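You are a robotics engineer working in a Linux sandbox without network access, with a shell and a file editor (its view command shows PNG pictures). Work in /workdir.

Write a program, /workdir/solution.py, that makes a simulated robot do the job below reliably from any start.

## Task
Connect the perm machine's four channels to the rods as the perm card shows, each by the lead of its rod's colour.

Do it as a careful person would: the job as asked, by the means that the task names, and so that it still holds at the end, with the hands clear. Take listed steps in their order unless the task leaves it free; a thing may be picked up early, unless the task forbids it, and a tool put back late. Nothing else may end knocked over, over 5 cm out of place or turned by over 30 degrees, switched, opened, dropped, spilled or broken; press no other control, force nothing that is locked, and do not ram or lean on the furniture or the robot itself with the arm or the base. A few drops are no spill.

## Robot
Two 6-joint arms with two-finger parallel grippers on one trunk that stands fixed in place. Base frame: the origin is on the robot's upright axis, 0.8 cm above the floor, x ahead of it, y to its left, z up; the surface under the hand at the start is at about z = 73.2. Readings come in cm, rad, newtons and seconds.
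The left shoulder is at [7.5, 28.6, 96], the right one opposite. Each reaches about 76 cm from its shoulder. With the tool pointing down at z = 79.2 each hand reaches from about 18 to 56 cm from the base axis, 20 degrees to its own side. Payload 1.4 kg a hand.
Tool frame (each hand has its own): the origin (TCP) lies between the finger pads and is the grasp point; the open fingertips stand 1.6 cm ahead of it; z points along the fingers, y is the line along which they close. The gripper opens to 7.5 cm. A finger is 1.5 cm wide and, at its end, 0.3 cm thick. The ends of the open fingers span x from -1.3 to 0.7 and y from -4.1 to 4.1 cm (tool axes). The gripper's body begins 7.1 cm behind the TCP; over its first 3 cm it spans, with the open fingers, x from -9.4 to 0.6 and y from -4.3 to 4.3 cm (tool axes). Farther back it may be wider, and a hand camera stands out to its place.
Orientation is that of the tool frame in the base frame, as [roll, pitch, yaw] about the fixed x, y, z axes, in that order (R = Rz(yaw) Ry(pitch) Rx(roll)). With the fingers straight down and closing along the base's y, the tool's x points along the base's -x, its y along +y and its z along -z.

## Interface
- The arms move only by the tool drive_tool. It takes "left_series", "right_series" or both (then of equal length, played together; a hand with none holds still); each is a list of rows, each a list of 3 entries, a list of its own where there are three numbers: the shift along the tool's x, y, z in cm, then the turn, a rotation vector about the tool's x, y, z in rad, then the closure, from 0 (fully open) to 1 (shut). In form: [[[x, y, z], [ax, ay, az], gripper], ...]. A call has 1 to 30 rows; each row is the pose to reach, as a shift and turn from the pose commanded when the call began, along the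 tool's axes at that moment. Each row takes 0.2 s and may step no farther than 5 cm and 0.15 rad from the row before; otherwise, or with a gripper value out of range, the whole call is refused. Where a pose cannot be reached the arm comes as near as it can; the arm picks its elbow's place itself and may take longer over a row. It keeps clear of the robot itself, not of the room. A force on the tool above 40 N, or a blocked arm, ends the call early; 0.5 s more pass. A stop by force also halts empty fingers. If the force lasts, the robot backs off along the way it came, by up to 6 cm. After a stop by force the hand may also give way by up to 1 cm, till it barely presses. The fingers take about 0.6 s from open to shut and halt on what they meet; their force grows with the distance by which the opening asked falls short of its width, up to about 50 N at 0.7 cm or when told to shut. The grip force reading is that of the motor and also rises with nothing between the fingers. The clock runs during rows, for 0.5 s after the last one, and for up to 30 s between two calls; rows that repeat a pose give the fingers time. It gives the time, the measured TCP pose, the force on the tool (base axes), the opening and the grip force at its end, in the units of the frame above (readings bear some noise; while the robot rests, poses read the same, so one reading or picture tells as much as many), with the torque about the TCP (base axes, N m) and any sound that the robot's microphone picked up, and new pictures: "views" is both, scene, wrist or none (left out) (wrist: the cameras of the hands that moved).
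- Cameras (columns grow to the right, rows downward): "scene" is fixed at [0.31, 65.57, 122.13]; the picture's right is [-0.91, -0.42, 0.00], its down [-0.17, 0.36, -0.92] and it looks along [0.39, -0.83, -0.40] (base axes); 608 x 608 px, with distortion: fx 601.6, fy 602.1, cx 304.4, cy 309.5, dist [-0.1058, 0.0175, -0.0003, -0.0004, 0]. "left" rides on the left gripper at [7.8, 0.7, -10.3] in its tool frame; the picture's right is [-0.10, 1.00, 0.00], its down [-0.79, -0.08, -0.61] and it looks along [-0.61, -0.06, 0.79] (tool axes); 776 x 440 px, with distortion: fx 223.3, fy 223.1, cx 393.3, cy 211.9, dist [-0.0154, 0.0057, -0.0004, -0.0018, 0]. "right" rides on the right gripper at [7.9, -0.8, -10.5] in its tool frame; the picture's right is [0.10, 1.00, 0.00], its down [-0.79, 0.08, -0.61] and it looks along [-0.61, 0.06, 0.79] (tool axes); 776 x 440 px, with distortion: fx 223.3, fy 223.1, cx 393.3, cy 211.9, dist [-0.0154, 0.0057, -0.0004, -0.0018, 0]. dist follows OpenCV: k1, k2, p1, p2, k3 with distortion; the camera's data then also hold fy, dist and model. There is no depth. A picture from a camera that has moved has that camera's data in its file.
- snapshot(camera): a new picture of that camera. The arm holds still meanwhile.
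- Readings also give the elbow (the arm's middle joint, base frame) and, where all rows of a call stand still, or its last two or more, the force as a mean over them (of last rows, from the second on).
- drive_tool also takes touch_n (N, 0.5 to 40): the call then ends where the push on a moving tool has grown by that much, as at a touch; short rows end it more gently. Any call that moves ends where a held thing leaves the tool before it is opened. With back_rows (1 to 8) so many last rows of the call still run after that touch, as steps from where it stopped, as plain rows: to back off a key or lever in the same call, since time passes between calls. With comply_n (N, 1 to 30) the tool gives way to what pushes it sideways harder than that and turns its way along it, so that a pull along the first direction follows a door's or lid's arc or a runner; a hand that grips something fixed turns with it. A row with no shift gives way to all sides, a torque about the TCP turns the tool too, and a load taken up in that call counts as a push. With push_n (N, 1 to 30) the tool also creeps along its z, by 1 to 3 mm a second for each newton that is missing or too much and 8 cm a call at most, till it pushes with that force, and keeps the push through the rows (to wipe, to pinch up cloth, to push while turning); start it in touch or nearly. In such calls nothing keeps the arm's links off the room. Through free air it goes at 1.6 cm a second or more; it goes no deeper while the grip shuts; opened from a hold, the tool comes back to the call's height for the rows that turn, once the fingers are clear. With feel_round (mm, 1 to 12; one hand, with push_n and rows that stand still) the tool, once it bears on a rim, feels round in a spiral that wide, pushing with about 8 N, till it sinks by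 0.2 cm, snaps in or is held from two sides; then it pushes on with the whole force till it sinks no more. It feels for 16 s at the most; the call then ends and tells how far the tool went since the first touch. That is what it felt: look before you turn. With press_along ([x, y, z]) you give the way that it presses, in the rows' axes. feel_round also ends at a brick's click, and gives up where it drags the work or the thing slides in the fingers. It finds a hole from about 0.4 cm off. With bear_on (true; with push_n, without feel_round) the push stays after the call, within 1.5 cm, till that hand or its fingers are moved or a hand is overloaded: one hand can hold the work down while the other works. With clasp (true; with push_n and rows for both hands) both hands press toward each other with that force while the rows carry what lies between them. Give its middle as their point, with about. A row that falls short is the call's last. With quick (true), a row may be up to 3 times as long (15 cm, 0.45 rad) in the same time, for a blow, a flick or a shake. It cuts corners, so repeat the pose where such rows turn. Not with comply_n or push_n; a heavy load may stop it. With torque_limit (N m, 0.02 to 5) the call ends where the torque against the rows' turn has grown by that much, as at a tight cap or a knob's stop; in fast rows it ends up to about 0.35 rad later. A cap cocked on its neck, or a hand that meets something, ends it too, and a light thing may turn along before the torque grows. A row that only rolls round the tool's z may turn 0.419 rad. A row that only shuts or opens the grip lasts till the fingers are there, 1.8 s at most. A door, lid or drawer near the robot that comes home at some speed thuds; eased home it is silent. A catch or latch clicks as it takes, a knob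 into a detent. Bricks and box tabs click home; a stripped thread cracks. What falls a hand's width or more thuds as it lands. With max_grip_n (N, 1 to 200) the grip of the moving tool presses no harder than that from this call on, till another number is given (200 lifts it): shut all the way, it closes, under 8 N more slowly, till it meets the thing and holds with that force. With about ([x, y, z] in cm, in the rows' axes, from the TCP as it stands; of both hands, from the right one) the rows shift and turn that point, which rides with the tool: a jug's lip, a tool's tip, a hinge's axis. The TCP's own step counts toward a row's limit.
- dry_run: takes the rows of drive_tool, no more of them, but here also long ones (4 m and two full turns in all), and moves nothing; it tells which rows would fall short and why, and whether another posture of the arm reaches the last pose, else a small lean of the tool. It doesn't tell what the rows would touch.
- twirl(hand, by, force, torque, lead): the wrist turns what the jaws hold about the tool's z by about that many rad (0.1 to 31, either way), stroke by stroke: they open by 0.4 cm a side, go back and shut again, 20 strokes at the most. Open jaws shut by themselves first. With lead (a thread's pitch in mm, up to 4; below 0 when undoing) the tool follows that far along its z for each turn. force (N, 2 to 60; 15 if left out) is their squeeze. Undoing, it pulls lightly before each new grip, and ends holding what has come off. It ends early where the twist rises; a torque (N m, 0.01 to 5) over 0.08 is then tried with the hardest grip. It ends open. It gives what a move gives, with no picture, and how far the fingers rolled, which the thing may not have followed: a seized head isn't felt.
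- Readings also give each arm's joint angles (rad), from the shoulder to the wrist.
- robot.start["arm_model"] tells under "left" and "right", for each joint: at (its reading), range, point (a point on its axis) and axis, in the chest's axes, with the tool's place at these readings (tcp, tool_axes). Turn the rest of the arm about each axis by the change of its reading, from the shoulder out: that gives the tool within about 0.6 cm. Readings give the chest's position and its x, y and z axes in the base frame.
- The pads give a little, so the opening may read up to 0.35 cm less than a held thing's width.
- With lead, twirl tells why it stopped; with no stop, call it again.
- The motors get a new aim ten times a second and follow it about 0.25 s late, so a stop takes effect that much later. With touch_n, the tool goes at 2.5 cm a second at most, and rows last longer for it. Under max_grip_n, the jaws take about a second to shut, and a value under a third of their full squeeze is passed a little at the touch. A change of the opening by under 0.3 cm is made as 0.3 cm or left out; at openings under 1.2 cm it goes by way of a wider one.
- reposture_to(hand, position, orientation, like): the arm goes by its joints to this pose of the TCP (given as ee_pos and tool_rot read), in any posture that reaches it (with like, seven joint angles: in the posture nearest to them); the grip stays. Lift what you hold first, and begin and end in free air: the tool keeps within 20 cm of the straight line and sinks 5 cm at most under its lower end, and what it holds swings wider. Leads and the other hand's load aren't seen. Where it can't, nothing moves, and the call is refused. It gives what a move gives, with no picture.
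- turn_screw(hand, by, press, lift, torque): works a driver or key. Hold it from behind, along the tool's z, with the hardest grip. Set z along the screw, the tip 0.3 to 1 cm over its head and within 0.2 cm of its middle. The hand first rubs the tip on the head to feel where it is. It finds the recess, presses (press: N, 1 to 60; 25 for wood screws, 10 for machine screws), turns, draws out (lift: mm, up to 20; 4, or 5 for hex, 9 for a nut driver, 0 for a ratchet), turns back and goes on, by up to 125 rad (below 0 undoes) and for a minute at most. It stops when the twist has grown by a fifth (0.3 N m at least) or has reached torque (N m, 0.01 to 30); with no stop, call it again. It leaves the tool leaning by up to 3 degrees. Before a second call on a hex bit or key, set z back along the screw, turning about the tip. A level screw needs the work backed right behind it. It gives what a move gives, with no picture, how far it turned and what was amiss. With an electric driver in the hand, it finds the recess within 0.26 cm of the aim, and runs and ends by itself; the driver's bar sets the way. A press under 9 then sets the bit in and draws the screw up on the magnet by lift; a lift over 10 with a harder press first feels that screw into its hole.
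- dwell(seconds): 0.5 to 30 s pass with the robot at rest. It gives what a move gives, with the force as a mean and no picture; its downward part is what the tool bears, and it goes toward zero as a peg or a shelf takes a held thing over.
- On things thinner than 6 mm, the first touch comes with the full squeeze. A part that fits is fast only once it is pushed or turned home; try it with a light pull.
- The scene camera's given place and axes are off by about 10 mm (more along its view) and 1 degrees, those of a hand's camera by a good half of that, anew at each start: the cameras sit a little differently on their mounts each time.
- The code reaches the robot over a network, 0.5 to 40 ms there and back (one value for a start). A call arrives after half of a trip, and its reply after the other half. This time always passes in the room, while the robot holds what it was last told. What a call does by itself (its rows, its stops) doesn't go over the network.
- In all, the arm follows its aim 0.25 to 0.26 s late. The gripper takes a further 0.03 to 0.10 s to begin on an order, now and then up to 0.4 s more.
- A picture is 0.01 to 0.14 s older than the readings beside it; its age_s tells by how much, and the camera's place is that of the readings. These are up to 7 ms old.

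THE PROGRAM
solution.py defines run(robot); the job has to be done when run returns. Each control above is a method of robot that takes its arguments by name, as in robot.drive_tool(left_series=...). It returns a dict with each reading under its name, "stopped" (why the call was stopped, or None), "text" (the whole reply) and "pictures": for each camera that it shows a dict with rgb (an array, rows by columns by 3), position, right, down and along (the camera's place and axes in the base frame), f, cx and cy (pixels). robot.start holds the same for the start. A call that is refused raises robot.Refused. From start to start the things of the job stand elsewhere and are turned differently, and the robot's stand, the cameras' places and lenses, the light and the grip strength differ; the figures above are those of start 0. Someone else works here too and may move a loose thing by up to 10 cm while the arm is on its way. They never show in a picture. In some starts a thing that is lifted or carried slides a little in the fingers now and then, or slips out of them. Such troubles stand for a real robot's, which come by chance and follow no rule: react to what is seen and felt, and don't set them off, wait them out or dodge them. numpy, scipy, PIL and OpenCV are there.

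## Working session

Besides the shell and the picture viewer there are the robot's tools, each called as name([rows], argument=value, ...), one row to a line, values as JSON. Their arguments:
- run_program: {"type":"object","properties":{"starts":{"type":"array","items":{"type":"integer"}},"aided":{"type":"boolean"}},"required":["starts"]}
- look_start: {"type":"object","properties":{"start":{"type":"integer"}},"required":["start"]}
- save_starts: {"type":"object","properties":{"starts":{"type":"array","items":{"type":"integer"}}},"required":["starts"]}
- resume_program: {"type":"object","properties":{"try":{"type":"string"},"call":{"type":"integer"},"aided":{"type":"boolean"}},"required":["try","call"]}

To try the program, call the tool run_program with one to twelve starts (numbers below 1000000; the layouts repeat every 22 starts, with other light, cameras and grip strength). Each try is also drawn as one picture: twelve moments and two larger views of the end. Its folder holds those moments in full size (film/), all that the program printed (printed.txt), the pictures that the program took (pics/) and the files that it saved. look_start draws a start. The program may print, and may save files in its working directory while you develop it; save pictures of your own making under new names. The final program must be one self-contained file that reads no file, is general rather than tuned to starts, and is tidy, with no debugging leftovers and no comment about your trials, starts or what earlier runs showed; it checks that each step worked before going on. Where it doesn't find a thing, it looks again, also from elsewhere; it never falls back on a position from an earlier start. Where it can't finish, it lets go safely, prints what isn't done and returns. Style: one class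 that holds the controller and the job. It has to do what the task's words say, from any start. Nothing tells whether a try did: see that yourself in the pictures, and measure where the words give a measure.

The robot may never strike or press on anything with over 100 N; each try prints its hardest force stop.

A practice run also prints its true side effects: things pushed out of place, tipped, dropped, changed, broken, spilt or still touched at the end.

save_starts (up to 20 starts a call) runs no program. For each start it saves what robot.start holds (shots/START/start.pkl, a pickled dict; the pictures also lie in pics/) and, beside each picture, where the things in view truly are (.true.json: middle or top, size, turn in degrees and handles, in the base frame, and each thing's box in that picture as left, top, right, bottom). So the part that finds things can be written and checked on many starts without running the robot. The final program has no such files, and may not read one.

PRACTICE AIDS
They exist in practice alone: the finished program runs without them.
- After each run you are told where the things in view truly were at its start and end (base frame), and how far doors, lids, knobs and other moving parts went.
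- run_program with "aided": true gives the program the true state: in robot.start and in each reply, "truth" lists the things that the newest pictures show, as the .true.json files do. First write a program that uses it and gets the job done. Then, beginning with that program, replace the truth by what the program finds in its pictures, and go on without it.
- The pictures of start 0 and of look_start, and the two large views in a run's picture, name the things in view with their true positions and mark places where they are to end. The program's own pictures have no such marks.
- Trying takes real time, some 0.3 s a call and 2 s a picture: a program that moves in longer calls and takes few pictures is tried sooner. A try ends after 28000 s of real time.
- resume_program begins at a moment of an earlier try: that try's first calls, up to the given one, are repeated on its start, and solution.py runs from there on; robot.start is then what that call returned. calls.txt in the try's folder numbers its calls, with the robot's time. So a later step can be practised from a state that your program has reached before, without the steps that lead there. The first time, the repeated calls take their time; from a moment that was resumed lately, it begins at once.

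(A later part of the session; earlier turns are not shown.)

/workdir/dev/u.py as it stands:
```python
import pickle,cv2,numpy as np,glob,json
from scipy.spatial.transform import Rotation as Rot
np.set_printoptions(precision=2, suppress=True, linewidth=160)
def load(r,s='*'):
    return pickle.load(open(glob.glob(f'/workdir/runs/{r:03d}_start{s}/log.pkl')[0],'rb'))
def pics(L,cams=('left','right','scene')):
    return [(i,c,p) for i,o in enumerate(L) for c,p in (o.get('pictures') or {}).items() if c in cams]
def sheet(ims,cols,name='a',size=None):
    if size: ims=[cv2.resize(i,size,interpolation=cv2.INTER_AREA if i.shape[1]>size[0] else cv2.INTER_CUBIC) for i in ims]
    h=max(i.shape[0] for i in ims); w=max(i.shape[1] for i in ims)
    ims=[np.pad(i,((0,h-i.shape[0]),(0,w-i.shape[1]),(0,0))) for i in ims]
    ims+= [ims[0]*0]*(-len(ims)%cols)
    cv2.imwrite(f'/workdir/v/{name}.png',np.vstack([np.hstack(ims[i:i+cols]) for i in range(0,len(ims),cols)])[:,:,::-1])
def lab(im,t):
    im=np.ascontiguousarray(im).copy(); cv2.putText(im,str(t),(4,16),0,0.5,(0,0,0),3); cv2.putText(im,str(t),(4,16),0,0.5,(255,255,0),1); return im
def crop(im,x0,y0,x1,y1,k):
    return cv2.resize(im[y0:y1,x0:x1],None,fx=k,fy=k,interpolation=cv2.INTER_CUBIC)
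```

View /workdir/runs/038_start353/film.png

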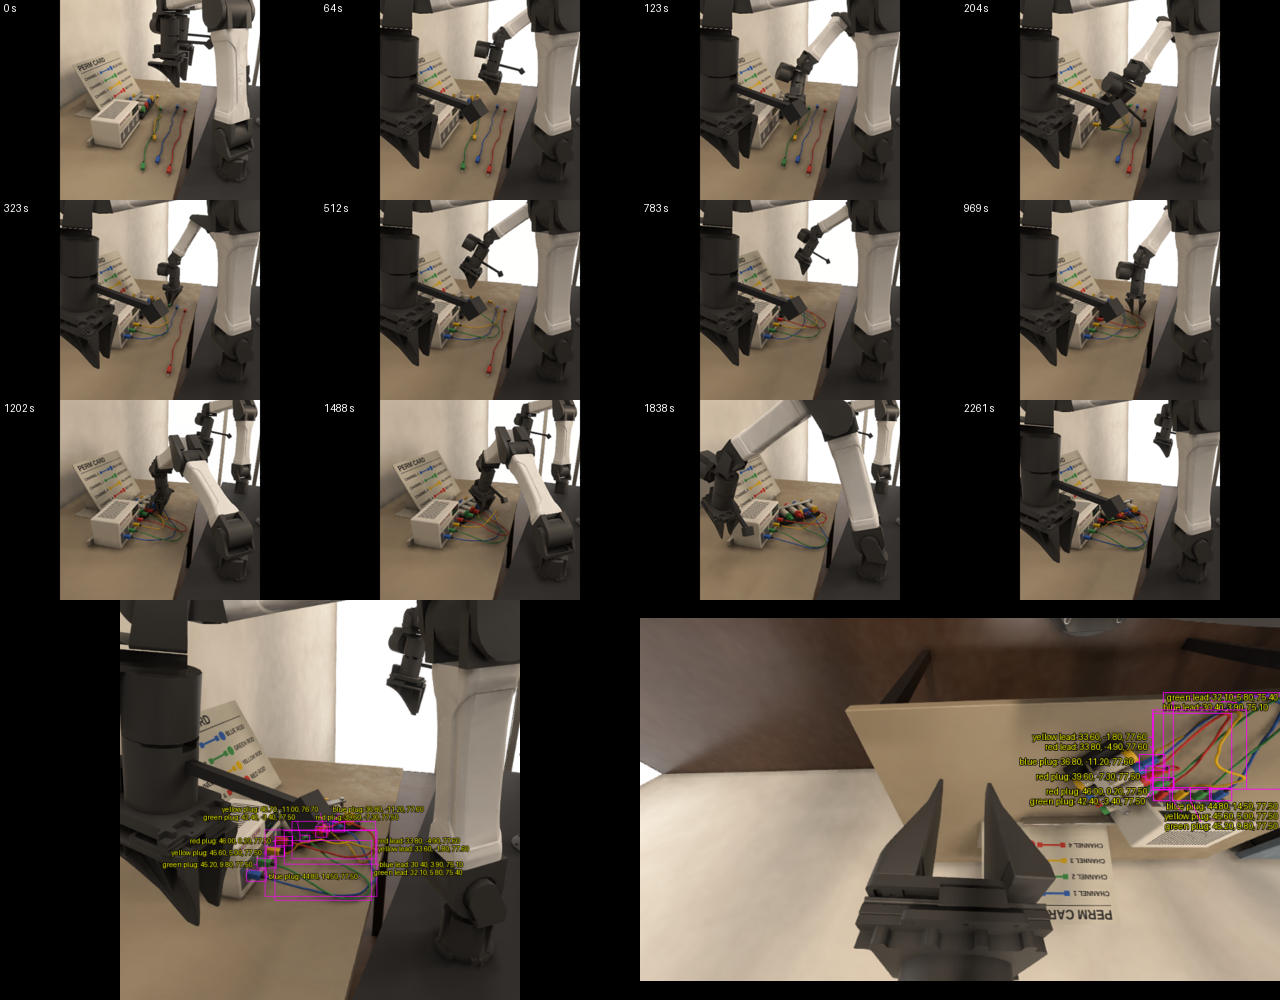

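```bash
cd /workdir/dev; cat steps.py off.py wrap.py; python steps.py 38 353 | cut -c1-260
```

```text
import sys,glob,re
for d in sorted(glob.glob(f'/workdir/runs/{int(sys.argv[1]):03d}_start{sys.argv[2] if len(sys.argv)>2 else "*"}')):
    o=d.split('/')[-1]+':'
    for l in open(d+'/notes.txt'):
        h=re.match(r'\[(c\d+) (p-?\d+)',l); h=h and h.group(1)+h.group(2)
        if '] STEP' in l:
            m=re.search(r"\('(\w)\w+', '(\w)\w+', \((.*?)\)\) \('(\w)\w+', (\d)",l)
            if m: o+=f" {m[1]}{m[2].upper()}{m[4]}{m[5]}"+('' if m[3].startswith('45') else '~'+m[3].replace(', False, ','f').replace(', True, ','b'))
            else: o+=' '+l.strip()[:90]
        elif 'TROUBLE' in l: o+=f" [{h} {l.split('TROUBLE ')[1].strip()}]"
        elif 'SOUND' in l: s=l.split("'")[3]; o+='✓' if s=='snap' else f'<{s} {h}>'
        elif 'STOP' in l: o+=f"<{'blk' if 'blocked' in l else 'force' if 'limit' in l else 'reach' if 'None' in l else 'LEFT TOOL' if 'left the tool' in l else l.split('STOP')[1][:90]} {h}>"
        elif 'REFIT' in l: o+=f'(h {h})'
        elif 'NOTE raised' in l: o+='' if o.endswith('^') else '^'
        elif 'NOTE haul' in l: o+='H'
        elif 'NO STEP' in l or 'Error' in l or 'Trouble' in l or 'NOTE' in l: o+=' !!'+l.strip()[:120]
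    print(o[:1300])
from u import *
import types,time
def module():
    m=types.ModuleType('sol'); exec(compile(''.join(open(f).read() for f in sorted(glob.glob('/workdir/src/[0-9]*.py'))),'sol','exec'),m.__dict__); return m
S=module()
class Fake:
    def __init__(s,start): s.start=start
    def snapshot(s,camera): return s.now
def overlay(job,shot,frame,state=None,k=4,pad=15):
    state=job.state if state is None else state
    P,n,t,_=job.outlines(shot,frame,state); uv=job.project(shot,job.camera(shot,frame,state),P)
    if not len(uv): uv=np.array([[388,200.]])
    x0,y0=np.maximum(uv.min(0)-pad,0).astype(int); x1,y1=(uv.max(0)+pad).astype(int)
    im=crop(np.clip(shot.rgb,0,255).astype(np.uint8),x0,y0,x1,y1,k)
    for u in uv: cv2.circle(im,tuple(((u-[x0,y0]+.5)*k).astype(int)),1,(255,0,255),-1)
    return im[::-1,::-1]
class Run:
    def __init__(s,r,st='*'):
        s.dir=sorted(glob.glob(f'/workdir/runs/{r:03d}_start{st}'))[0]; s.log=pickle.load(open(s.dir+'/log.pkl','rb'))
        s.shots=[e for e in s.log if e[0]=='shot']; s.moves=[e for e in s.log if e[0]=='move']
        fs=[f for f in glob.glob(s.dir+'/pics/*.png') if 'scene' not in f]
        s.files=sorted(fs,key=lambda f:int(f.split('/')[-1].split('_')[0]))[-len(s.shots):]
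    def rgb(s,i): return cv2.imread(s.files[i])[:,:,::-1]
    def at(s,i):
        _,n,meta,d=s.shots[i]; job=S.PermJob.__new__(S.PermJob); job.__dict__.update(pickle.loads(pickle.dumps(d)))
        job.robot=Fake(None); job.robot.now={'pictures':{meta['hand']:dict(rgb=s.rgb(i),f=meta['focal'][0],fy=meta['focal'][1],cx=meta['centre'][0],cy=meta['centre'][1],dist=meta['dist'])}}
        job.note=print; job.mark=print
        for a in job.arms.values():
            if not hasattr(a,'grey'): a.grey=np.array([1.15,.98,.88])*400; a.lash=np.zeros(6)
        return job,job.look(meta['hand'])
    def show(s,idx,cols=6,box=None,k=2,name='a'):
        if box is None: sheet([lab(cv2.resize(s.rgb(i)[::-1,::-1],None,fx=k/4,fy=k/4,interpolation=cv2.INTER_AREA),i) for i in idx],cols,name)
        else: sheet([lab(crop(np.ascontiguousarray(s.rgb(i)[::-1,::-1]),*box,k),i) for i in idx],cols,name)
NEAR=(310,180,470,320)


import pickle, copy, time, traceback
np.set_printoptions(precision=2, suppress=True, linewidth=200)


class Tap:
    def __init__(s, robot):
        s.r = robot; s.start = robot.start; s.Refused = robot.Refused; s.n = 0

    def __getattr__(s, name):
        def call(**kw):
            s.n += 1
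            return getattr(s.r, name)(**kw)
        return call


class Dev(PermJob):
    seen_close = None

    def __init__(s, robot, saved=None):
        s.log = []; s.text = []; s.npic = 0
        if saved:
            s.__dict__.update(saved); s.robot = Tap(robot); s.robot.n = saved['calls']
        else:
            super().__init__(Tap(robot))
        s.mark('start')

    def frozen(s):
        d = {k: v for k, v in s.__dict__.items() if k not in ('robot', 'log', 'text', 'npic')}
        d['reading'] = {k: v for k, v in s.reading.items() if k != 'pictures'}
        d['calls'] = s.robot.n
        return copy.deepcopy(d)

    def note(s, *a):
        s.text.append(f"[c{s.robot.n} p{s.npic - 1} {s.reading['time_s']:.0f}s] " + ' '.join(f'{x:.2f}' if isinstance(x, (float, np.floating)) else str(x) for x in a))

    def mark(s, tag):
        s.note('MARK', tag); s.log.append(('mark', s.robot.n, s.frozen()))

    def look(s, hand):
        shot = super().look(hand); s.npic += 1
        d = s.frozen(); d.pop('cords', None)
        s.log.append(('shot', s.robot.n, {k: v for k, v in shot.__dict__.items() if k not in ('rgb', 'smooth', 'masks')}, d))
        return shot

    def take(s, reply):
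        super().take(reply)
        if reply.get('stopped') or 'out of reach' in reply['text']:
            s.note('STOP', reply.get('stopped'), [k for k in reply if 'reach' in k])
        extra = {k: v for k, v in reply.items() if 'sound' in k or 'hear' in k}
        if extra: s.note('SOUND', extra)
        s.log.append(('move', s.robot.n, {k: v for k, v in reply.items() if k not in ('pictures',)},
                      {h: (a.command.copy(), a.sag.copy(), a.friction.copy()) for h, a in s.arms.items()}))

    def save(s):
        pickle.dump(s.log, open('log.pkl', 'wb')); open('notes.txt', 'w').write('\n'.join(s.text) + '\n')


def run(robot):
    job = Dev(robot, SAVED and pickle.loads(__import__('zlib').decompress(__import__('base64').b64decode(SAVED))))
    try:
        experiment(job)
    except Exception:
        job.note(traceback.format_exc()); print(traceback.format_exc()[-600:])
    finally:
        job.save()
038_start353: gRh0~0b0, 0 yRm2✓ gRm1✓ bRm0✓ gRh0~0f0, 0 gLh0✓ yRh3~0f0, 0 bRh2 [c267p87 the plug doesn't show between the fingers] rRm3✓ rRh1✓ bRh2(h c378p123)(h c383p125)(h c385p126)(h c387p127)✓ [c450 p152 801s] STEP ('yellow', 'left', [20, False]) ('holder'
```

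```bash
cd /workdir/src; cat 60_plan.py 80_job.py
```

```text
    # ------------------------------------------------------------------ planning

    def sockets(self, colour):
        return [("machine", self.card.index(colour)), ("holder", self.rods.index(colour))]

    def colour_of(self, socket):
        return (self.card if socket[0] == "machine" else self.rods)[socket[1]]

    def open_sockets(self, colour):
        return [socket for socket in self.sockets(colour) if socket not in self.seated]

    def socket_pose(self, socket, depth):
        """The pose of a plug whose pin is this deep in a socket."""
        return compose(self.pose(socket[0]), self.seat(socket[1], PIN - depth))

    def push_torques(self, hand, motors, socket):
        """The joint torques for each newton of push along a socket."""
        return self.jacobian(hand, motors, (2, 0, -3.6))[:3].T @ self.pose(socket[0])[1][:, 0] / 100

    def serving_cost(self, hand, socket):
        """How awkward it is for a hand to push a plug into a socket that may yield; infinite if it can't."""
        motors = self.reach(hand, compose(self.socket_pose(socket, HOME_DEPTH + 3), grip(*DIRECT)), margin=.12)
        before = compose(self.socket_pose(socket, -2), grip(*DIRECT))
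        if motors is None or motors[2] < .55 or self.reach(hand, before, motors) is None:
            return np.inf
        pushing = motors + 22 * self.push_torques(hand, motors, socket) / STIFFNESS
        low, high = self.arms[hand].limits
        if (pushing < low + .1).any() or (pushing > high - .1).any():
            return np.inf
        return motors[0] ** 2 + 3 * max(0, .9 - motors[2])

    def grasp_cost(self, hand, pose, hold, plug, care=1):
        """How risky it is to take a plug in this pose with this hold; infinite if the hand can't."""
        target, margin = compose(pose, hold), .04 + .05 * care
        points = place(target, self.hand_points(gape(hold)))
        gap = self.clearance(points)
        if gap < .05 + .3 * care or place(target, HOUSING)[:, 2].min() < self.state[TABLE] + .3:
            return np.inf
        if care and self.clearance(np.linspace(pose[0], place(target, self.arms[hand].camera[0]) + 6 * UP, 12)) < -.3:
            return np.inf
        motors = self.reach(hand, target, margin=margin)
        if motors is None or motors[2] < .4 * care or self.reach(hand, shifted(target, 6 * UP), motors, margin) is None:
            return np.inf
        box = -PLUG_HALF - [BOOT, 0, 0], PLUG_HALF + [PIN, 0, 0]
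        others = [box_distance(place(invert(other.pose), points), *box).min()
                  for other in self.loose if other is not plug]
        return .5 / gap + 2 * np.clip(.5 - min(others, default=1), 0, 1)

    def tried(self, plug, hand, way):
        """The cost of doing again what has been done with a plug in about this place."""
        return sum(.15 + 1.2 * ((old.hand, old.way) == (hand, way)) for old, where in self.attempts
                   if old.plug.colour == plug.colour and norm(where - plug.pose[0]) < 4)

    def drawn_out(self, step):
        """How far the plug of a pinned lead has to go for all the lead to lie before the units."""
        before, outward = (15, 8) if step.plug is step.pin.plug else (20, 27)
        origin, axes = step.plug.pose
        y = origin[1] + outward * (1 if step.socket[0] == "machine" else -1)
        return np.array([max(31, self.bench()[0] - before), y, origin[2]]), axes

    def staging(self, step, near):
        """The handiest clear spot near a pose from which a step's plug can go to its socket, or None."""
        plug, middle = step.plug, self.bench()
        spots = lattice(np.arange(max(30, middle[0] - 20), middle[0] + 4, 2.), middle[1] + np.arange(-38, 39, 2.),
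                        np.radians(np.arange(-100, 101, 20)))
        ahead = np.c_[np.cos(spots[:, 2]), np.sin(spots[:, 2])]
        aside = ahead[:, ::-1] * [-1, 1]
        room = np.min([self.room((spots[:, :2] + x * ahead + y * aside)[None])[0]
                       for x, y in ((-2, 0), (0, -1), (0, 1), (2, 0))], 0)
        moves = spots[:, :2] - near[0][:2]
        turning = abs((spots[:, 2] - heading(near) + np.pi) % (2 * np.pi) - np.pi)
        along = moves @ near[1][:2, 0]
        costs = .7 * turning + .04 * norm(moves) + .05 * np.maximum(-along, 0) + np.maximum(1.5 - room, 0)
        if len(self.open_sockets(plug.colour)) == 2 and any(unit != step.socket[0] for unit, _ in self.seated):
            costs += .15 * np.maximum(along - 2, 0)  # the other plug would be drawn under seated ones
        costs += .2 * np.maximum(8 - self.before_units(spots * [1, 1, 0] + self.state[TABLE] * UP), 0)
        margin = self.on_table(spots)
        costs += np.where(margin > 0, .1 * np.maximum(4 - margin, 0), np.inf)
        for socket in self.seated:
            arch = place(self.socket_pose(socket, HOME_DEPTH), lattice((-3, -6, -9), [0], [0]))[:, :2]
            costs += .5 * np.maximum(6 - norm((spots[:, :2] - 2 * ahead)[:, None] - arch).min(1), 0)
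            if self.colour_of(socket) == plug.colour:
                costs[norm(spots[:, :2] - 5 * ahead - arch[1]) > CORD - 10] = np.inf
        for old, _ in self.attempts:
            if old.spot and old.socket == step.socket and old is not step:
                costs += .4 * (abs(spots[:, 2] - heading(old.spot)) < .1)  # it has sprung back from there
        servers = [hand for hand in SIDE if self.serving_cost(hand, step.socket) < np.inf]
        for i in np.argsort(costs)[:900]:
            origin = np.array([*spots[i, :2], self.state[TABLE] + PLUG_HALF[2]])
            poses = [(origin, axes_of(spots[i, 2] + spring)) for spring in (.4, -.4, 0)]
            if costs[i] < np.inf and any(
                    abs(spots[i, 2] - self.bearing(hand, origin)) < 1.75
                    and all(self.grasp_cost(hand, pose, grip(*DIRECT), plug) < .4 for pose in poses)
                    for hand in servers) and self.grasp_cost(step.hand, poses[2], grip(*step.way[:2]), plug, 1.3) < .6:
                return poses[2]
        return None

    def bearing(self, hand, point):
        outward = point - self.arms[hand].points[0]
        return np.arctan2(outward[1], outward[0])

    def ends(self, colour):
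        """A lead's loose plugs, each with its socket: the left plug goes to the machine."""
        sockets = self.open_sockets(colour)
        plugs = sorted((plug for plug in self.loose if plug.colour == colour), key=lambda plug: -plug.quality)
        plugs = sorted(plugs[:len(sockets)], key=lambda plug: -plug.pose[0][1])
        if len(plugs) == 1 and len(sockets) == 2 and plugs[0].pose[0][1] < self.bench()[1]:
            sockets = sockets[1:]
        return list(zip(plugs, sockets))

    def covering_cost(self, plug, socket):
        """How much a cord that arches out of this socket would be in the way to the other loose plugs."""
        mouth = place(self.pose(socket[0]), SOCKETS[socket[1]])
        inward = -1 if socket[0] == "machine" else 1
        span = 20
        if len(self.open_sockets(plug.colour)) == 1:
            span = 3 + np.ptp([place(self.pose(unit), SOCKETS[index])[1] for unit, index in self.sockets(plug.colour)])
        cost = 0
        for other, (behind, weights) in itertools.product(self.loose, ((0, (8, 4, 4, 2)), (11, (3.5, 1.2, 1.2, 0)))):
            before, inside = (place(other.pose, [-behind, 0, 0]) - mouth)[:2] * [-1, inward]
            if other is not plug and inside < span:
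                cost += np.clip(1 + inside / 5, 0, 1) * np.interp(before, (4, 8, 12, 24 - .7 * behind), weights)
        return cost

    def pinning(self, colour):
        """The unit that stands on a loose lead, the plug beside it, and how far in the cord lies; or None."""
        ends = self.ends(colour)
        for plug, (unit, _) in ends:
            cord = place(invert(self.pose(unit)), np.linspace(ends[0][0].pose[0], ends[-1][0].pose[0], 90))
            depth = cord[abs(cord[:, 1]) < UNIT_WIDTH / 2, 0].max(initial=-1)
            if depth > 0 and self.before_units(plug.pose[0]) < 0:
                return SimpleNamespace(unit=unit, plug=plug, depth=depth)
        return None

    def tipping_pose(self, hand, unit):
        """Where a hand takes the holder by its outer rod's cap, or leans on the top of the machine's front."""
        pose = level(self.pose(unit))
        if unit == "holder":
            return compose(pose, shifted(grip(35), SOCKETS[-1] + [1, 0, 0]))
        skew = np.clip(np.degrees(self.bearing(hand, pose[0]) - heading(pose)), -35, 35)
        return compose(pose, shifted(grip(70, skew=skew), [.3, 0, UNIT_HEIGHT[unit] - 2.1]))

    def options(self, plug, socket):
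        """The best ways to go on with a plug: into its socket, or first to a spot where that can be done.

        A cord on which a unit stands is freed before all else; a plug close under the sockets is moved early.
        """
        covering, pin = self.covering_cost(plug, socket), self.pinning(plug.colour)
        under = min(norm(place(self.pose(unit), SOCKETS)[:, :2] - plug.pose[0][:2]).min() for unit in UNITS)
        detour = -4 if pin and pin.plug is plug else np.interp(under, (6, 8), (.5, 2 + covering))
        detours = dict.fromkeys(SIDE, detour)
        helped = [hand for hand in SIDE if pin and pin.depth > 1.5 and self.reach(
            OTHER[hand], shifted(self.tipping_pose(OTHER[hand], pin.unit), [2, 0, 2])) is not None]
        detours.update({hand: -16 if pin.plug is plug else -10 for hand in helped})
        ways = [(covering + self.serving_cost(hand, socket), hand, DIRECT) for hand in SIDE]
        for hand, *way in itertools.product(SIDE, (0, 20, 35), (False, True), (0, 20, -20), (0, 30, -30)):
            awkward = np.abs(way) @ [.005, 0, .05, .05] + .3 * self.bearing(hand, plug.pose[0]) ** 2
            ways.append((detours[hand] + awkward, hand, tuple(way)))
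        steps = [new_step(cost + self.tried(plug, hand, way) + .3 * (hand not in self.at_work),
                          hand, plug, socket, way, pin=hand in helped and pin) for cost, hand, way in ways]
        feasible = []
        for step in sorted(steps, key=lambda step: (step.way != DIRECT, step.cost)):
            step.cost += self.grasp_cost(step.hand, plug.pose, grip(*step.way), plug)
            feasible += [step] * bool(step.cost < np.inf)
            if len(feasible) == 8:
                break
        return feasible

    def strains(self, start, goal):
        """Whether fingers that sweep over the table from start to goal could pull a connected lead taut."""
        for colour in COLOURS:
            boots = np.array([self.socket_pose(socket, -2)[0] for socket in self.sockets(colour)])
            if not self.open_sockets(colour) and norm(boots - start).sum() < CORD < norm(boots - goal).sum():
                return True
        return False

    def hauls(self, cord, length):
        """Paths for a piece of cord that draw the plug which lies this far ahead to its place, best first."""
        shift = -np.clip(length + 3, 9, 16) * cord[1][:, 0]
        shift[0] = max(30, min(cord[0][0] + shift[0], self.bench()[0] - 14)) - cord[0][0]
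        return [[shifted(cord, part * shift + height * UP) for height in (2, .5)] for part in (1, .8, .6)]

    def hoists(self, cord, pivot, unit):
        """Paths for a piece of cord, round its lead's other end, that lift a hanging plug and lay it by a unit."""
        radius, side = .95 * norm(cord[0] - pivot), 1 if unit == "machine" else -1
        along, paths = axes_of(side * np.pi / 2), []
        for ahead, before in ((.05, 9), (-.2, 9), (-.2, 12)):
            high = pivot + radius * np.array([ahead, .35 * side, .91]), axes_of(0, -.45) @ along
            back = np.clip(pivot[0] - self.bench()[0] + before, 0, .9 * radius)
            x, y = pivot[:2] + [-back, side * np.sqrt((.95 * radius) ** 2 - back ** 2)]
            paths.append([high, (np.array([x, y, self.state[TABLE] + 2]), along)])
        return paths

    def tows(self, socket, end, shots, cost):
        """The best way, if any, to bring a plug into the open by its cord; with no `end`, it hangs off the table."""
        self.colour = self.colour_of(socket)
        pieces = [piece for height in (.3, 1, 1.7) for piece in self.cord_pieces(shots, self.state[TABLE] + height)]
        steps, hanging = [], end is None
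        others = [plug.pose for plug, _ in self.ends(self.colour)]
        others += [self.socket_pose(other, 0) for other in self.sockets(self.colour) if other != socket]
        if hanging:
            end = min((piece[0] for piece in pieces), key=lambda point: point[0], default=None)
        for piece in pieces:
            pose = facing(piece, piece[0] - others[0][0] if hanging else end - piece[0])
            cord, length = SimpleNamespace(colour=self.colour, pose=pose), norm(end - piece[0])
            paths = self.hoists(pose, others[0][0], socket[0]) if hanging else self.hauls(pose, length)
            risk = cost + .1 * abs(length - 7 * (not hanging)) + 3 * self.crowding(shots, pose)
            paths = [path for path in paths if not self.strains(pose[0], path[-1][0])]
            for (rank, path), hand, *way in itertools.product(enumerate(paths), SIDE, (20, 0, 40), (False, True)):
                steps.append(new_step(risk + .2 * rank + self.tried(cord, hand, way), hand, cord, socket, way, path))
        for step in sorted(steps, key=lambda step: step.cost)[:400]:
            if all(self.grasp_cost(step.hand, pose, grip(*step.way), None) < .6
                   for pose in [step.plug.pose] + step.tow):
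                return [step]
        return []

    def choose(self, shots):
        """The best next step; None if there is none, or if it takes more shots to tell."""
        steps = []
        for colour in self.card:
            found = {socket: plug for plug, socket in self.ends(colour)}
            for socket in self.open_sockets(colour):
                if socket in found:
                    options = self.options(found[socket], socket)
                    if not options and len(shots) < 3:
                        return None
                    steps += options or self.tows(socket, found[socket].pose[0], shots, 2)
                elif colour in self.glimpses:
                    steps += self.tows(socket, self.glimpses[colour][1], shots, 12)
                else:
                    steps += self.tows(socket, None, shots, -3)
        for number, step in enumerate(sorted(steps, key=lambda step: step.cost)):
            if step.way == DIRECT or step.tow:
                return step
            step.spot = number < 25 and self.staging(step, self.drawn_out(step) if step.pin else step.plug.pose)
            if step.spot:
                return step
        return None

    def doubtful(self):
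        """The sockets whose plugs may not be home: those that stand out or, if a snap is wanting, all."""
        wanting = len(self.seated) > self.sounds.count("snap") - self.sounds.count("pop")
        return [socket for socket, depth in self.seated.items() if wanting or depth < SHALLOW]

    def choose_push(self):
        """A step that pushes the likeliest of those plugs once more, or None."""
        steps = []
        for socket, hand in itertools.product(self.doubtful(), SIDE):
            depth = self.seated[socket]
            plug = SimpleNamespace(colour=self.colour_of(socket), pose=level(self.socket_pose(socket, depth)))
            cost = 5 * depth + self.serving_cost(hand, socket) + self.tried(plug, hand, DIRECT)
            if cost < np.inf and self.pushed.count(socket) < (3 if depth < SHALLOW else 1):
                steps.append(new_step(cost, hand, plug, socket))
        return min(steps, key=lambda step: step.cost, default=None)

    # ------------------------------------------------------------------ the job

    def perform(self, step):
        """Take a step's plug and lay it on its spot, plug it in, or push it home where it sticks."""
        hand, socket = step.hand, step.socket
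        self.note("STEP", (step.plug.colour, hand, step.way), socket, step.cost, step.plug.pose[0], step.spot and (step.spot[0], round(np.degrees(heading(step.spot)))))  #D
        self.attempts.append((step, step.plug.pose[0]))
        if step.tow:
            self.note("NOTE tow")  #D
            return self.tow(step)
        if socket in self.seated:
            self.note("NOTE push again", self.seated[socket])  #D
            del self.seated[socket]
            self.pushed.append(socket)
            self.pick(hand, step.plug, grip(*DIRECT))
            if not self.push_home(hand, socket):
                raise Trouble("the plug has left its socket")
        else:
            self.pick(hand, step.plug, grip(*step.way))
            self.slide(hand, shifted(self.hand_pose(hand), 4 * UP), hold=3, learn=False)
            self.check_hold(self.observe(hand), .15)
            if step.spot and step.pin:
                self.free_lead(step)
            if step.spot:
                return self.put_down(hand, step.spot)
            self.plug_in(hand, socket)
        self.let_go(hand, 1.5)
        self.seated[socket] = HOME_DEPTH

    def recover(self, step):
        """After a step has failed, leave its plug in the socket or on the table and lift the hand clear."""
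        hand = step.hand
        if self.holding == hand and self.opening(hand) > HELD_OPENING - .4:
            tip = self.pin_place(hand, step.socket)
            if .3 < tip[0] < 3 and norm(tip[1:]) < 1:
                self.seated[step.socket] = tip[0]
            else:
                below = level(compose(self.hand_pose(hand), self.pose("held")))
                below[0][2] = self.state[TABLE] + PLUG_HALF[2]
                for spot in filter(None, (self.staging(step, below), below)):
                    with suppress(Trouble):
                        return self.put_down(hand, spot)
        self.let_go(hand)

    def next_step(self, troubled):
        """Look round, the more closely after trouble, and choose what to do; None if there is nothing."""
        if troubled or len(self.seated) == 8 or self.choose_push():
            self.inspect()
        step = self.choose_push()
        for views in (4, 8) if troubled else (1, 3, 8):
            if step is None and len(self.seated) < 8:
                step = self.choose(self.scan(views))
        return step

    def wire(self):
        troubled = False
        while len(self.attempts) < 30:
            self.mark("step")  #D
            step = self.next_step(troubled)
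            if step is None and (troubled or len(self.seated) == 8):
                return
            troubled = step is None
            try:
                if step:
                    self.perform(step)
            except Trouble as trouble:
                self.note("TROUBLE", trouble)  #D
                print(f"The {step.plug.colour} lead: {trouble}.")
                self.recover(step)
                troubled = True

    def report(self):
        if not self.card:
            print("Not done: no lead is connected.")
            return
        wanting = [socket for colour in self.card for socket in self.open_sockets(colour)]
        for socket in wanting:
            print(f"Not done: the {self.colour_of(socket)} lead isn't plugged into the {socket[0]}.")
        if self.doubtful():
            print("Not sure: a plug may not be quite home.")
        elif not wanting:
            print("Done: the four channels are connected to the rods as the card shows.")
        print("seated", len(self.seated), "steps", len(self.attempts), self.sounds.replace("snap", "s"), np.array(list(self.seated.values())))  #D

    def work(self):
        try:
            self.survey()
            self.wire()
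        except Trouble as trouble:
            print(f"Stopped: {trouble}.")
        self.finish()

    def finish(self):
        for hand in sorted(self.at_work):
            with suppress(Trouble):
                self.park(hand)
        self.report()


def run(robot):
    PermJob(robot).work()
```

```bash
cd /workdir/src; cat 70_handle.py
```

```text
    # ------------------------------------------------------------------ handling a plug

    def settle(self, hand, pose, back, tolerance):
        """Slide to a pose; where friction leaves the hand off it, draw back and aim off by as much."""
        aim = pose
        for again in (True, True, False):
            if not self.slide(hand, aim, 3.5):
                raise Trouble("the hand was stopped on its way")
            miss = self.hand_pose(hand)[0] - pose[0]
            self.note("settle", miss @ level(pose)[1])  #D
            if norm(miss) > 1.3:
                raise Trouble("something is in the hand's way")
            if not again or (abs(miss @ level(pose)[1]) < tolerance).all():
                return
            aim = shifted(aim, -.6 * np.clip(miss, -.5, .5))
            self.slide(hand, shifted(aim, back), hold=1, learn=False)

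    def finger_place(self, shot, hold):
        """A shift of the hold that keeps the fingertips off the cords beside the plug."""
        lowest = min(place(hold, FINGER[[0, 2]]), key=lambda point: point[2])
        camera = compose(invert(unrolled(self.pose("plug"))), self.camera(shot))
        cords = sum(shot.masks.values())
        body = np.int32(self.project(shot, self.camera(shot, "plug"), PLUG_BODY * 1.15).round())
        cv2.fillConvexPoly(cords, cv2.convexHull(body), 0)
        sweep = lattice(lowest[0] + np.linspace(-.4, .4, 5), (-1.5, -1.25, -1, 1, 1.25, 1.5), [-.45])
        blocked, along = min((sample(cords, self.project(shot, camera, sweep + [x, 0, 0])).mean() + .03 * abs(x), x)
                             for x in (0, -.4, .3))
        self.note("finger place", blocked, along)  #D
        return np.array([along, 0, 0]) if blocked < .04 else np.array([0, 0, .33])

    def hover(self, hand, plug, hold):
        """Bring the open hand over a plug and find the plug again from there."""
        self.colour, self.seen_close = plug.colour, None
        self.arms[hand].closure = 1 - gape(hold) / FULL_OPENING
        for _ in range(3):
            if not self.travel(hand, shifted(compose(plug.pose, hold), 6 * UP)):
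                raise Trouble("the hand didn't get over the plug")
            shot = self.observe(hand)
            if not self.accept(self.fit_plug(shot, plug.pose, np.arange(-4, 5) * .15, 2), .6):
                raise Trouble("the plug isn't where it was")
            before, plug.pose, self.seen_close = plug.pose, unrolled(self.pose("plug")), plug
            self.note("hover", plug.pose[0] - before[0], np.degrees(heading(plug.pose) - heading(before)))  #D
            if self.grasp_cost(hand, plug.pose, hold, plug, 0) == np.inf:
                break
            if before[1][:, 0] @ plug.pose[1][:, 0] > .97:
                return shot
        raise Trouble("the plug can't be taken as it lies")

    def pick(self, hand, plug, hold):
        """Take hold of a plug, looking at it again on the way down."""
        hold = shifted(hold, self.finger_place(self.hover(hand, plug, hold), hold))
        self.seen_close = None
        if not self.slide(hand, shifted(compose(plug.pose, hold), 2 * UP)):
            raise Trouble("the hand can't get down to the plug")
        self.loosen("plug", [.05, .05, .02, .02, .01, .01])
        result = self.fit(self.observe(hand), "plug", radii=WIDE_SEARCH)
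        self.note("plug", result.count, result.match, result.surprise, getattr(result, "state", self.state)[SLOTS["plug"]])  #D
        if result.count and not self.accept(result, .5):
            raise Trouble("the plug doesn't show between the fingers")
        self.settle(hand, compose(unrolled(self.pose("plug")), hold), 1.6 * UP, (.3, .3, .16))
        self.take_hold(hand)

    def take_hold(self, hand):
        """Shut the fingers on the plug between them."""
        self.shut(hand)
        self.note("width", self.opening(hand), self.reading[hand + "_finger_force"])  #D
        rolled = abs(self.state[SLOTS["plug"]][5]) > .2
        if not HELD_OPENING - .2 < self.opening(hand) < EDGEWISE + .5 * rolled:
            raise Trouble("the fingers didn't shut on the plug alone")
        origin, axes = compose(invert(self.hand_pose(hand)), self.pose("plug"))
        yaw = np.pi * (axes[1, 1] < 0)
        pitch = np.arctan2(-axes[2, 0], np.cos(yaw) * axes[0, 0])
        self.assume("held", [origin[0], 0, origin[2], yaw, pitch, 0], np.zeros(6))
        self.holding = hand

    def fit_hold(self, shot, pose, along, across, pitch, slides):
        """Fit the held plug from a pose with these doubts, starting from the best of some slides across it."""
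        slot, axes = SLOTS["held"], pose[1]
        self.assume_pose("held", pose, [0, 0, 0, .015, pitch, .2 if shot.opening > EDGEWISE else .015])
        self.covariance[slot, slot][:3, :3] = axes @ np.diag(np.square([along, .05, across])) @ axes.T
        self.state[slot][:3] += axes @ self.best_shift(shot, "held", lattice([0], [0], slides), 1.5)[0]
        return self.fit(shot, "held", radii=(4, 3, 2, 2))

    def check_hold(self, shot, doubt=.01):
        """Measure how the plug lies in the fingers; it has slid or swung far only if that fits clearly better."""
        if shot.opening < HELD_OPENING - .4:
            self.holding = None
            raise Trouble("the plug slipped out of the fingers")
        *origin, yaw, pitch, _ = self.state[SLOTS["held"]]
        poses = [(np.array(origin), axes_of(np.pi * (np.cos(yaw) < 0), pitch + swing))
                 for swing in ((0, .18, -.18, .36, -.36) if shot.backdrop else (0,))]
        results = [self.fit_hold(shot, poses[0], doubt, doubt + .1, .04 + doubt / 5, [0])]
        if results[0].match < .8:
            results += [self.fit_hold(shot, pose, .2, .15, .06, np.arange(-8, 9) / 10) for pose in poses]
        best = np.argmax([result.match - cost for result, cost in zip(results, (0, .08, .15, .15, .2, .2))])
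        if not self.accept(results[best], .5):
            self.assume_pose("held", poses[0], np.zeros(6))
        self.note("REFIT" if best else "held", results[best].count, results[best].match, results[0].match, self.state[SLOTS["held"]], shot.opening)  #D
        self.state[SLOTS["held"]][5] = 0  # the pin is round

    def carry(self, hand, pose):
        """Take the held plug somewhere; if its cord holds it back, haul in slack by going beyond."""
        arrived = self.travel(hand, pose)
        short = np.clip(pose[0] - self.hand_pose(hand)[0], [-9, -9, 0], [0, 9, 9])
        if arrived and norm(short[:2]) > 1.2:
            self.note("NOTE haul", short, self.reading[hand + "_force"])  #D
            self.slide(hand, shifted(pose, 2.5 * short / norm(short)), learn=False)
            arrived = self.slide(hand, pose, learn=False)
        if not arrived:
            raise Trouble("the plug didn't get to its place")

    def put_down(self, hand, spot):
        """Lay the held plug on the table and lift the hand off it."""
        target = compose(spot, invert(self.pose("held")))
        lowest = place(target, self.hand_points(HELD_OPENING))[:, 2].min() - self.state[TABLE]
        target = shifted(target, max(.05, .15 - lowest) * UP)
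        self.carry(hand, shifted(target, 2 * UP))
        self.slide(hand, target, 3.5)
        self.let_go(hand)

    def let_go(self, hand, back=0.):
        """Open the fingers and lift them off; toward the robot if the arm can't go straight up."""
        self.set_opening(hand, max(GRASP_OPENING, min(self.opening(hand) + .8, 5)))
        self.holding = None
        pose = self.hand_pose(hand)
        inward = -axes_of(self.bearing(hand, pose[0]))[:, 0]
        for shift in (level(pose)[1] @ [-back, 0, 4], 2 * inward + 4 * UP, 4 * inward + 3 * UP):
            if self.slide(hand, shifted(pose, shift), hold=0):
                return

    # ------------------------------------------------------------------ freeing a lead

    def tow(self, step):
        """Take a cord off the table and haul it along."""
        hand, pose, hold = step.hand, step.plug.pose, grip(*step.way)
        self.colour = step.plug.colour
        self.arms[hand].closure = 1 - GRASP_OPENING / FULL_OPENING
        for move, height in ((self.travel, 6), (self.slide, 2.5)):
            if not move(hand, shifted(compose(pose, hold), height * UP)):
                raise Trouble("the hand didn't get over the cord")
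            pieces = self.cord_pieces([self.observe(hand)], pose[0][2])
            near = [origin for origin, _ in pieces if norm(origin - pose[0]) < 2.5]
            if not near:
                raise Trouble("the cord isn't where it was")
            self.note("cord", near[norm(near - pose[0]).argmin()] - pose[0])  #D
            pose = near[norm(near - pose[0]).argmin()], pose[1]
        self.settle(hand, compose(pose, hold), 1.6 * UP, .6)
        self.shut(hand)
        self.note("cord width", self.opening(hand), self.look(hand) and "")  #D
        if not .08 < self.opening(hand) < .7:
            raise Trouble("the fingers didn't shut on the cord alone")
        for station in [shifted(pose, 2 * UP)] + step.tow:
            if not self.slide(hand, compose(station, hold), learn=False):
                raise Trouble("its cord can't be hauled along")
            self.note("towed", self.opening(hand), self.reading[hand + "_force"], self.look(hand) and "")  #D
        self.let_go(hand)

    def heave(self, hand, pose, force):
        """Slide to a pose while the fingertips come to exert a force."""
        arm, motors = self.arms[hand], self.motors(hand)
        load = self.jacobian(hand, motors, FINGERTIP)[:3].T @ force / 100
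        path = self.line(hand, motors, pose, 1) or [motors] * 4
        loads, arm.load = np.linspace(arm.load, load, len(path) + 1)[1:], load
        return self.follow(hand, path, 3, False, loads / STIFFNESS)

    def ease_off(self, hand, command, rows):
        """End a push by going to a command that has none in it."""
        arm = self.arms[hand]
        arm.load = np.zeros(6)
        self.drive(hand, np.linspace(arm.command, command, rows + 1)[1:])

    def find_tipped(self, hand, unit, touched):
        """Find a unit that may be tipped, with the fingertips near a point of it; how far they have crept up."""
        shot, tips, yaw = self.look(hand), place(self.hand_pose(hand), FINGERTIP), heading(self.pose(unit))
        guesses, slips = [], np.arange(-2.4, 2.5, .2)
        for axes in (axes_of(yaw, pitch) for pitch in np.arange(0, .41, .05)):
            self.assume_pose(unit, (tips - axes @ touched, axes), PUSHED_SPREAD)
            shift, score = self.best_shift(shot, unit, lattice([0], slips, slips))
            guesses.append((score, shifted(self.pose(unit), axes @ shift)))
        guesses.sort(key=lambda guess: -guess[0])
        if not self.pursue(shot, unit, [pose for _, pose in guesses[:3]]):
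            raise Trouble(f"the {unit} got away from the fingers")
        return (place(invert(self.pose(unit)), tips) - touched)[2]

    def tip_up(self, hand, unit, lift):
        """Raise the front of a unit that the hand touches by tipping it on its back edge."""
        touch = compose(invert(self.pose(unit)), self.hand_pose(hand))
        way = axes_of(heading(self.pose(unit)), -.05 if unit == "machine" else -1.4)[:, 0]
        force, risen, heights = 4., 0., []
        for _ in range(24):
            if force > 24 or not self.heave(hand, shifted(compose(self.pose(unit), touch), .4 * way), force * way):
                break
            crept = self.find_tipped(hand, unit, place(touch, FINGERTIP))
            front, back = place(self.pose(unit), [(0, 0, 0), (UNIT_DEPTH, 0, 0)])[:, 2]
            heights.append(front - (back + self.state[TABLE]) / 2)
            before, risen = risen, heights[-1] - heights[0]
            self.note("heave", force, crept, self.state[SLOTS[unit]], self.reading[hand + "_force"], self.motors(hand)[2])  #D
            if risen > lift:
                return
            if crept > 1.8:
                break
            force += np.interp(risen - before, (.05, .4, 3), (1.2, 0, -5))
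        raise Trouble(f"the {unit} can't be raised off it")

    def free_lead(self, step):
        """Draw the held lead out from under a unit while the other hand raises that."""
        hand, helper, pin = step.hand, OTHER[step.hand], step.pin
        apart, shut = (4.5, 2.6) if pin.unit == "holder" else (0, 0)
        self.arms[helper].closure = 1 - apart / FULL_OPENING
        if not self.travel(helper, shifted(self.tipping_pose(helper, pin.unit), [-3, 0, 3])):
            raise Trouble(f"the other hand didn't get to the {pin.unit}")
        self.observe(helper)
        self.mark("at unit")  #D
        self.settle(helper, self.tipping_pose(helper, pin.unit), np.array([-1.5, 0, 1.5]), .6)
        self.set_opening(helper, shut)
        lowered = self.reach(helper, shifted(self.hand_pose(helper), [-1, 0, -1]), self.motors(helper), -.1)
        standing = self.state[SLOTS[pin.unit]] * [1, 1, 0, 1, 0, 0]
        try:
            if step.plug is pin.plug:
                self.tip_up(helper, pin.unit, .42)
                self.slide(hand, shifted(self.hand_pose(hand), [-pin.depth - 6, 0, -1]), 4, 0)
            else:
                self.tip_up(helper, pin.unit, min(2.1 / (1 - pin.depth / UNIT_DEPTH), 3))
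            far = self.drawn_out(step)[0] + 6 * UP, step.spot[1]
            if not any(self.travel(hand, compose(pose, invert(self.pose("held"))))
                       for pose in (far, shifted(step.spot, 6 * UP))):
                raise Trouble(f"it didn't come out from under the {pin.unit}")
            self.note("drawn", self.hand_pose(step.hand)[0], far[0], self.look(helper) and "")  #D
        finally:
            self.ease_off(helper, lowered, 24)
            self.assume(pin.unit, standing, STANDING_SPREAD)
            self.let_go(helper, 4)

    # ------------------------------------------------------------------ plugging in

    def pin_place(self, hand, socket):
        """Where the held plug's tip is from the mouth of a socket: depth, left and up."""
        tip = place(self.hand_pose(hand), place(self.pose("held"), PIN_TIP))
        return place(invert(self.pose(socket[0])), tip) - SOCKETS[socket[1]]

    def aim(self, socket, depth, aside=(0, 0)):
        plug = compose(self.socket_pose(socket, depth), (np.array([0, *aside]), np.eye(3)))
        return compose(plug, invert(self.pose("held")))

    def refind_unit(self, shot, unit):
        """Make sure of a unit that may have been moved."""
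        if unit in shot.units:
            return True
        self.loosen(unit, [2, 2, .05, .1, .01, .01])
        return self.track_unit(shot, unit) or self.search_unit(shot, unit)

    def line_up(self, hand, socket, aside):
        """Bring the held plug's tip to just before a socket."""
        if norm(self.pin_place(hand, socket)) > 4:
            far, near = (shifted(self.aim(socket, depth), 2.5 * UP) for depth in (-3.5, -1.9))
            self.carry(hand, near if self.reach(hand, far) is None else far)
        lead = np.zeros(2)
        for number in range(12):
            shot = self.observe(hand)
            if not self.refind_unit(shot, socket[0]):
                raise Trouble(f"the {socket[0]} doesn't show")
            tip = self.pin_place(hand, socket)
            shot.backdrop = socket[0] if tip[0] > -2.6 and norm(tip[1:]) < .8 else None
            self.check_hold(shot)
            tip = self.pin_place(hand, socket)
            self.note("line up", tip)  #D
            miss = tip[1:] - aside
            if tip[0] > -1 and norm(miss) < .1 + .025 * number:
                return
            if tip[0] > -1:
                lead -= .4 * np.clip(miss, -.3, .3)
            at_home = place(self.aim(socket, HOME_DEPTH), self.hand_points(HELD_OPENING))
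            if self.clearance(at_home) < -.1 or at_home[:, 2].min() < self.state[TABLE] + 1:
                raise Trouble("the plug lies badly in the fingers")
            depth = -.55 if -2.6 < tip[0] < -1 and norm(miss) < .8 else -1.9
            move = self.travel if norm(tip) > 7 else self.slide
            if not move(hand, self.aim(socket, depth, aside + lead)):
                raise Trouble("the plug didn't get to its socket")
        raise Trouble("the plug doesn't line up with its socket")

    def press(self, hand, socket, force, rock, rest, circle=0., rows=12):
        """Push the plug along its socket while rocking it about the pin, or circling with the tip."""
        arm, motors = self.arms[hand], self.motors(hand)
        depth = self.pin_place(hand, socket)[0]
        seat = self.socket_pose(socket, depth + .1 * np.sign(force))
        seat = np.array([*seat[0][:2], rest[0][2]]), axes_of(heading(seat) - heading(rest)) @ rest[1]
        pivot = PIN_TIP - [max(depth, 0) / 2, 0, 0]
        ramp = np.minimum(np.arange(1, rows + 1) / 5, 1)[:, None]
        loads, path = arm.load + ramp * (force * self.push_torques(hand, motors, socket) - arm.load), []
        for row, arm.load in enumerate(loads, 1):
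            round_way = np.array([0, np.cos(row * np.pi / 3), np.sin(row * np.pi / 3)]) * min(1, (rows - row) / 3)
            lean = turn(np.radians(rock) * round_way)
            plug = compose(seat, (pivot - lean @ pivot + circle * round_way, lean))
            reached = self.reach(hand, compose(plug, invert(self.pose("held"))), motors, 0)
            motors = motors if reached is None else reached
            path.append(motors)
        self.follow(hand, path, 1, False, loads / STIFFNESS)

    def gauge(self, hand, socket, before):
        """The pin's depth; the unit may have gone along with the hand since that was at `before`."""
        shot = self.look(hand)
        shot.backdrop = unit = socket[0]
        self.check_hold(shot)
        stood = self.pose(unit)
        moved = self.hand_pose(hand)[0] - before[0]
        mouth = place(stood, SOCKETS[socket[1]]) + moved * [1, 1, 0]
        guesses = [(mouth - axes @ SOCKETS[socket[1]], axes)
                   for axes in (axes_of(heading(stood) + yaw) for yaw in (0, .08, -.08))]
        self.pursue(shot, unit, [stood] + guesses)
        self.note("gauge", self.pin_place(hand, socket), "unit", self.state[SLOTS[unit]][:3], np.degrees(self.state[SLOTS[unit]][3:]), "F", self.reading[hand + "_force"])  #D
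        return self.pin_place(hand, socket)[0]

    def shove(self, hand, socket, force, rock, rest):
        """Press, then measure the pin's depth."""
        before = self.hand_pose(hand)
        self.note("press", force)  #D
        self.press(hand, socket, force, rock, rest)
        return self.gauge(hand, socket, before)

    def enter(self, hand, socket, aside, rest):
        """Feel the lined-up pin into its socket; True if it has gone in."""
        self.slide(hand, self.aim(socket, .35, aside), 1.5, 1, False)
        first = self.shove(hand, socket, 3, 1, rest)
        for circle in (.15, .3):
            self.press(hand, socket, 4, 1.5, rest, circle)
            if self.shove(hand, socket, 8, 2, rest) > min(first + .18, .55):
                return True
        return False

    def push_home(self, hand, socket, aside=None):
        """Work a plug in until it snaps. One that was lined up, with `aside`, is drawn out if it won't."""
        unit, arm, earlier = socket[0], self.arms[hand], len(self.sounds)
        rest, standing = self.socket_pose(socket, HOME_DEPTH), self.state[SLOTS[unit]].copy()
        try:
            depth = 0.
            for force, rock in PUSHES if aside is None or self.enter(hand, socket, aside, rest) else ():
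                depth = self.shove(hand, socket, force, rock, rest)
                if self.sounds.rfind("snap", earlier) > self.sounds.rfind("pop", earlier):
                    self.press(hand, socket, min(force, 14), 1, rest, rows=6)
                    self.press(hand, socket, 0, 0, rest, rows=6)
                    return True
                if depth < .25:
                    break
            self.press(hand, socket, 0, 0, rest, rows=6)
            for force in (3, 5, 7, 9, 11):
                if aside and depth > .3 and norm(self.socket_pose(socket, HOME_DEPTH)[0] - rest[0]) < 2.5:
                    depth = self.shove(hand, socket, -force, 2, rest)
            if depth > .3:
                raise Trouble("the plug sticks in its socket without a snap")
            return False
        finally:
            self.ease_off(hand, self.motors(hand) + arm.sag, 3)
            standing[[0, 1, 3]] = self.state[SLOTS[unit]][[0, 1, 3]]
            self.assume(unit, standing, STANDING_SPREAD)

    def plug_in(self, hand, socket):
        for aside in ((0, 0), (0, .2), (0, -.2)):
            self.line_up(hand, socket, aside)
            self.mark("lined up")  #D
            if self.push_home(hand, socket, aside):
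                return
            self.slide(hand, self.aim(socket, -2), 3)
        raise Trouble("the plug didn't go home")
```

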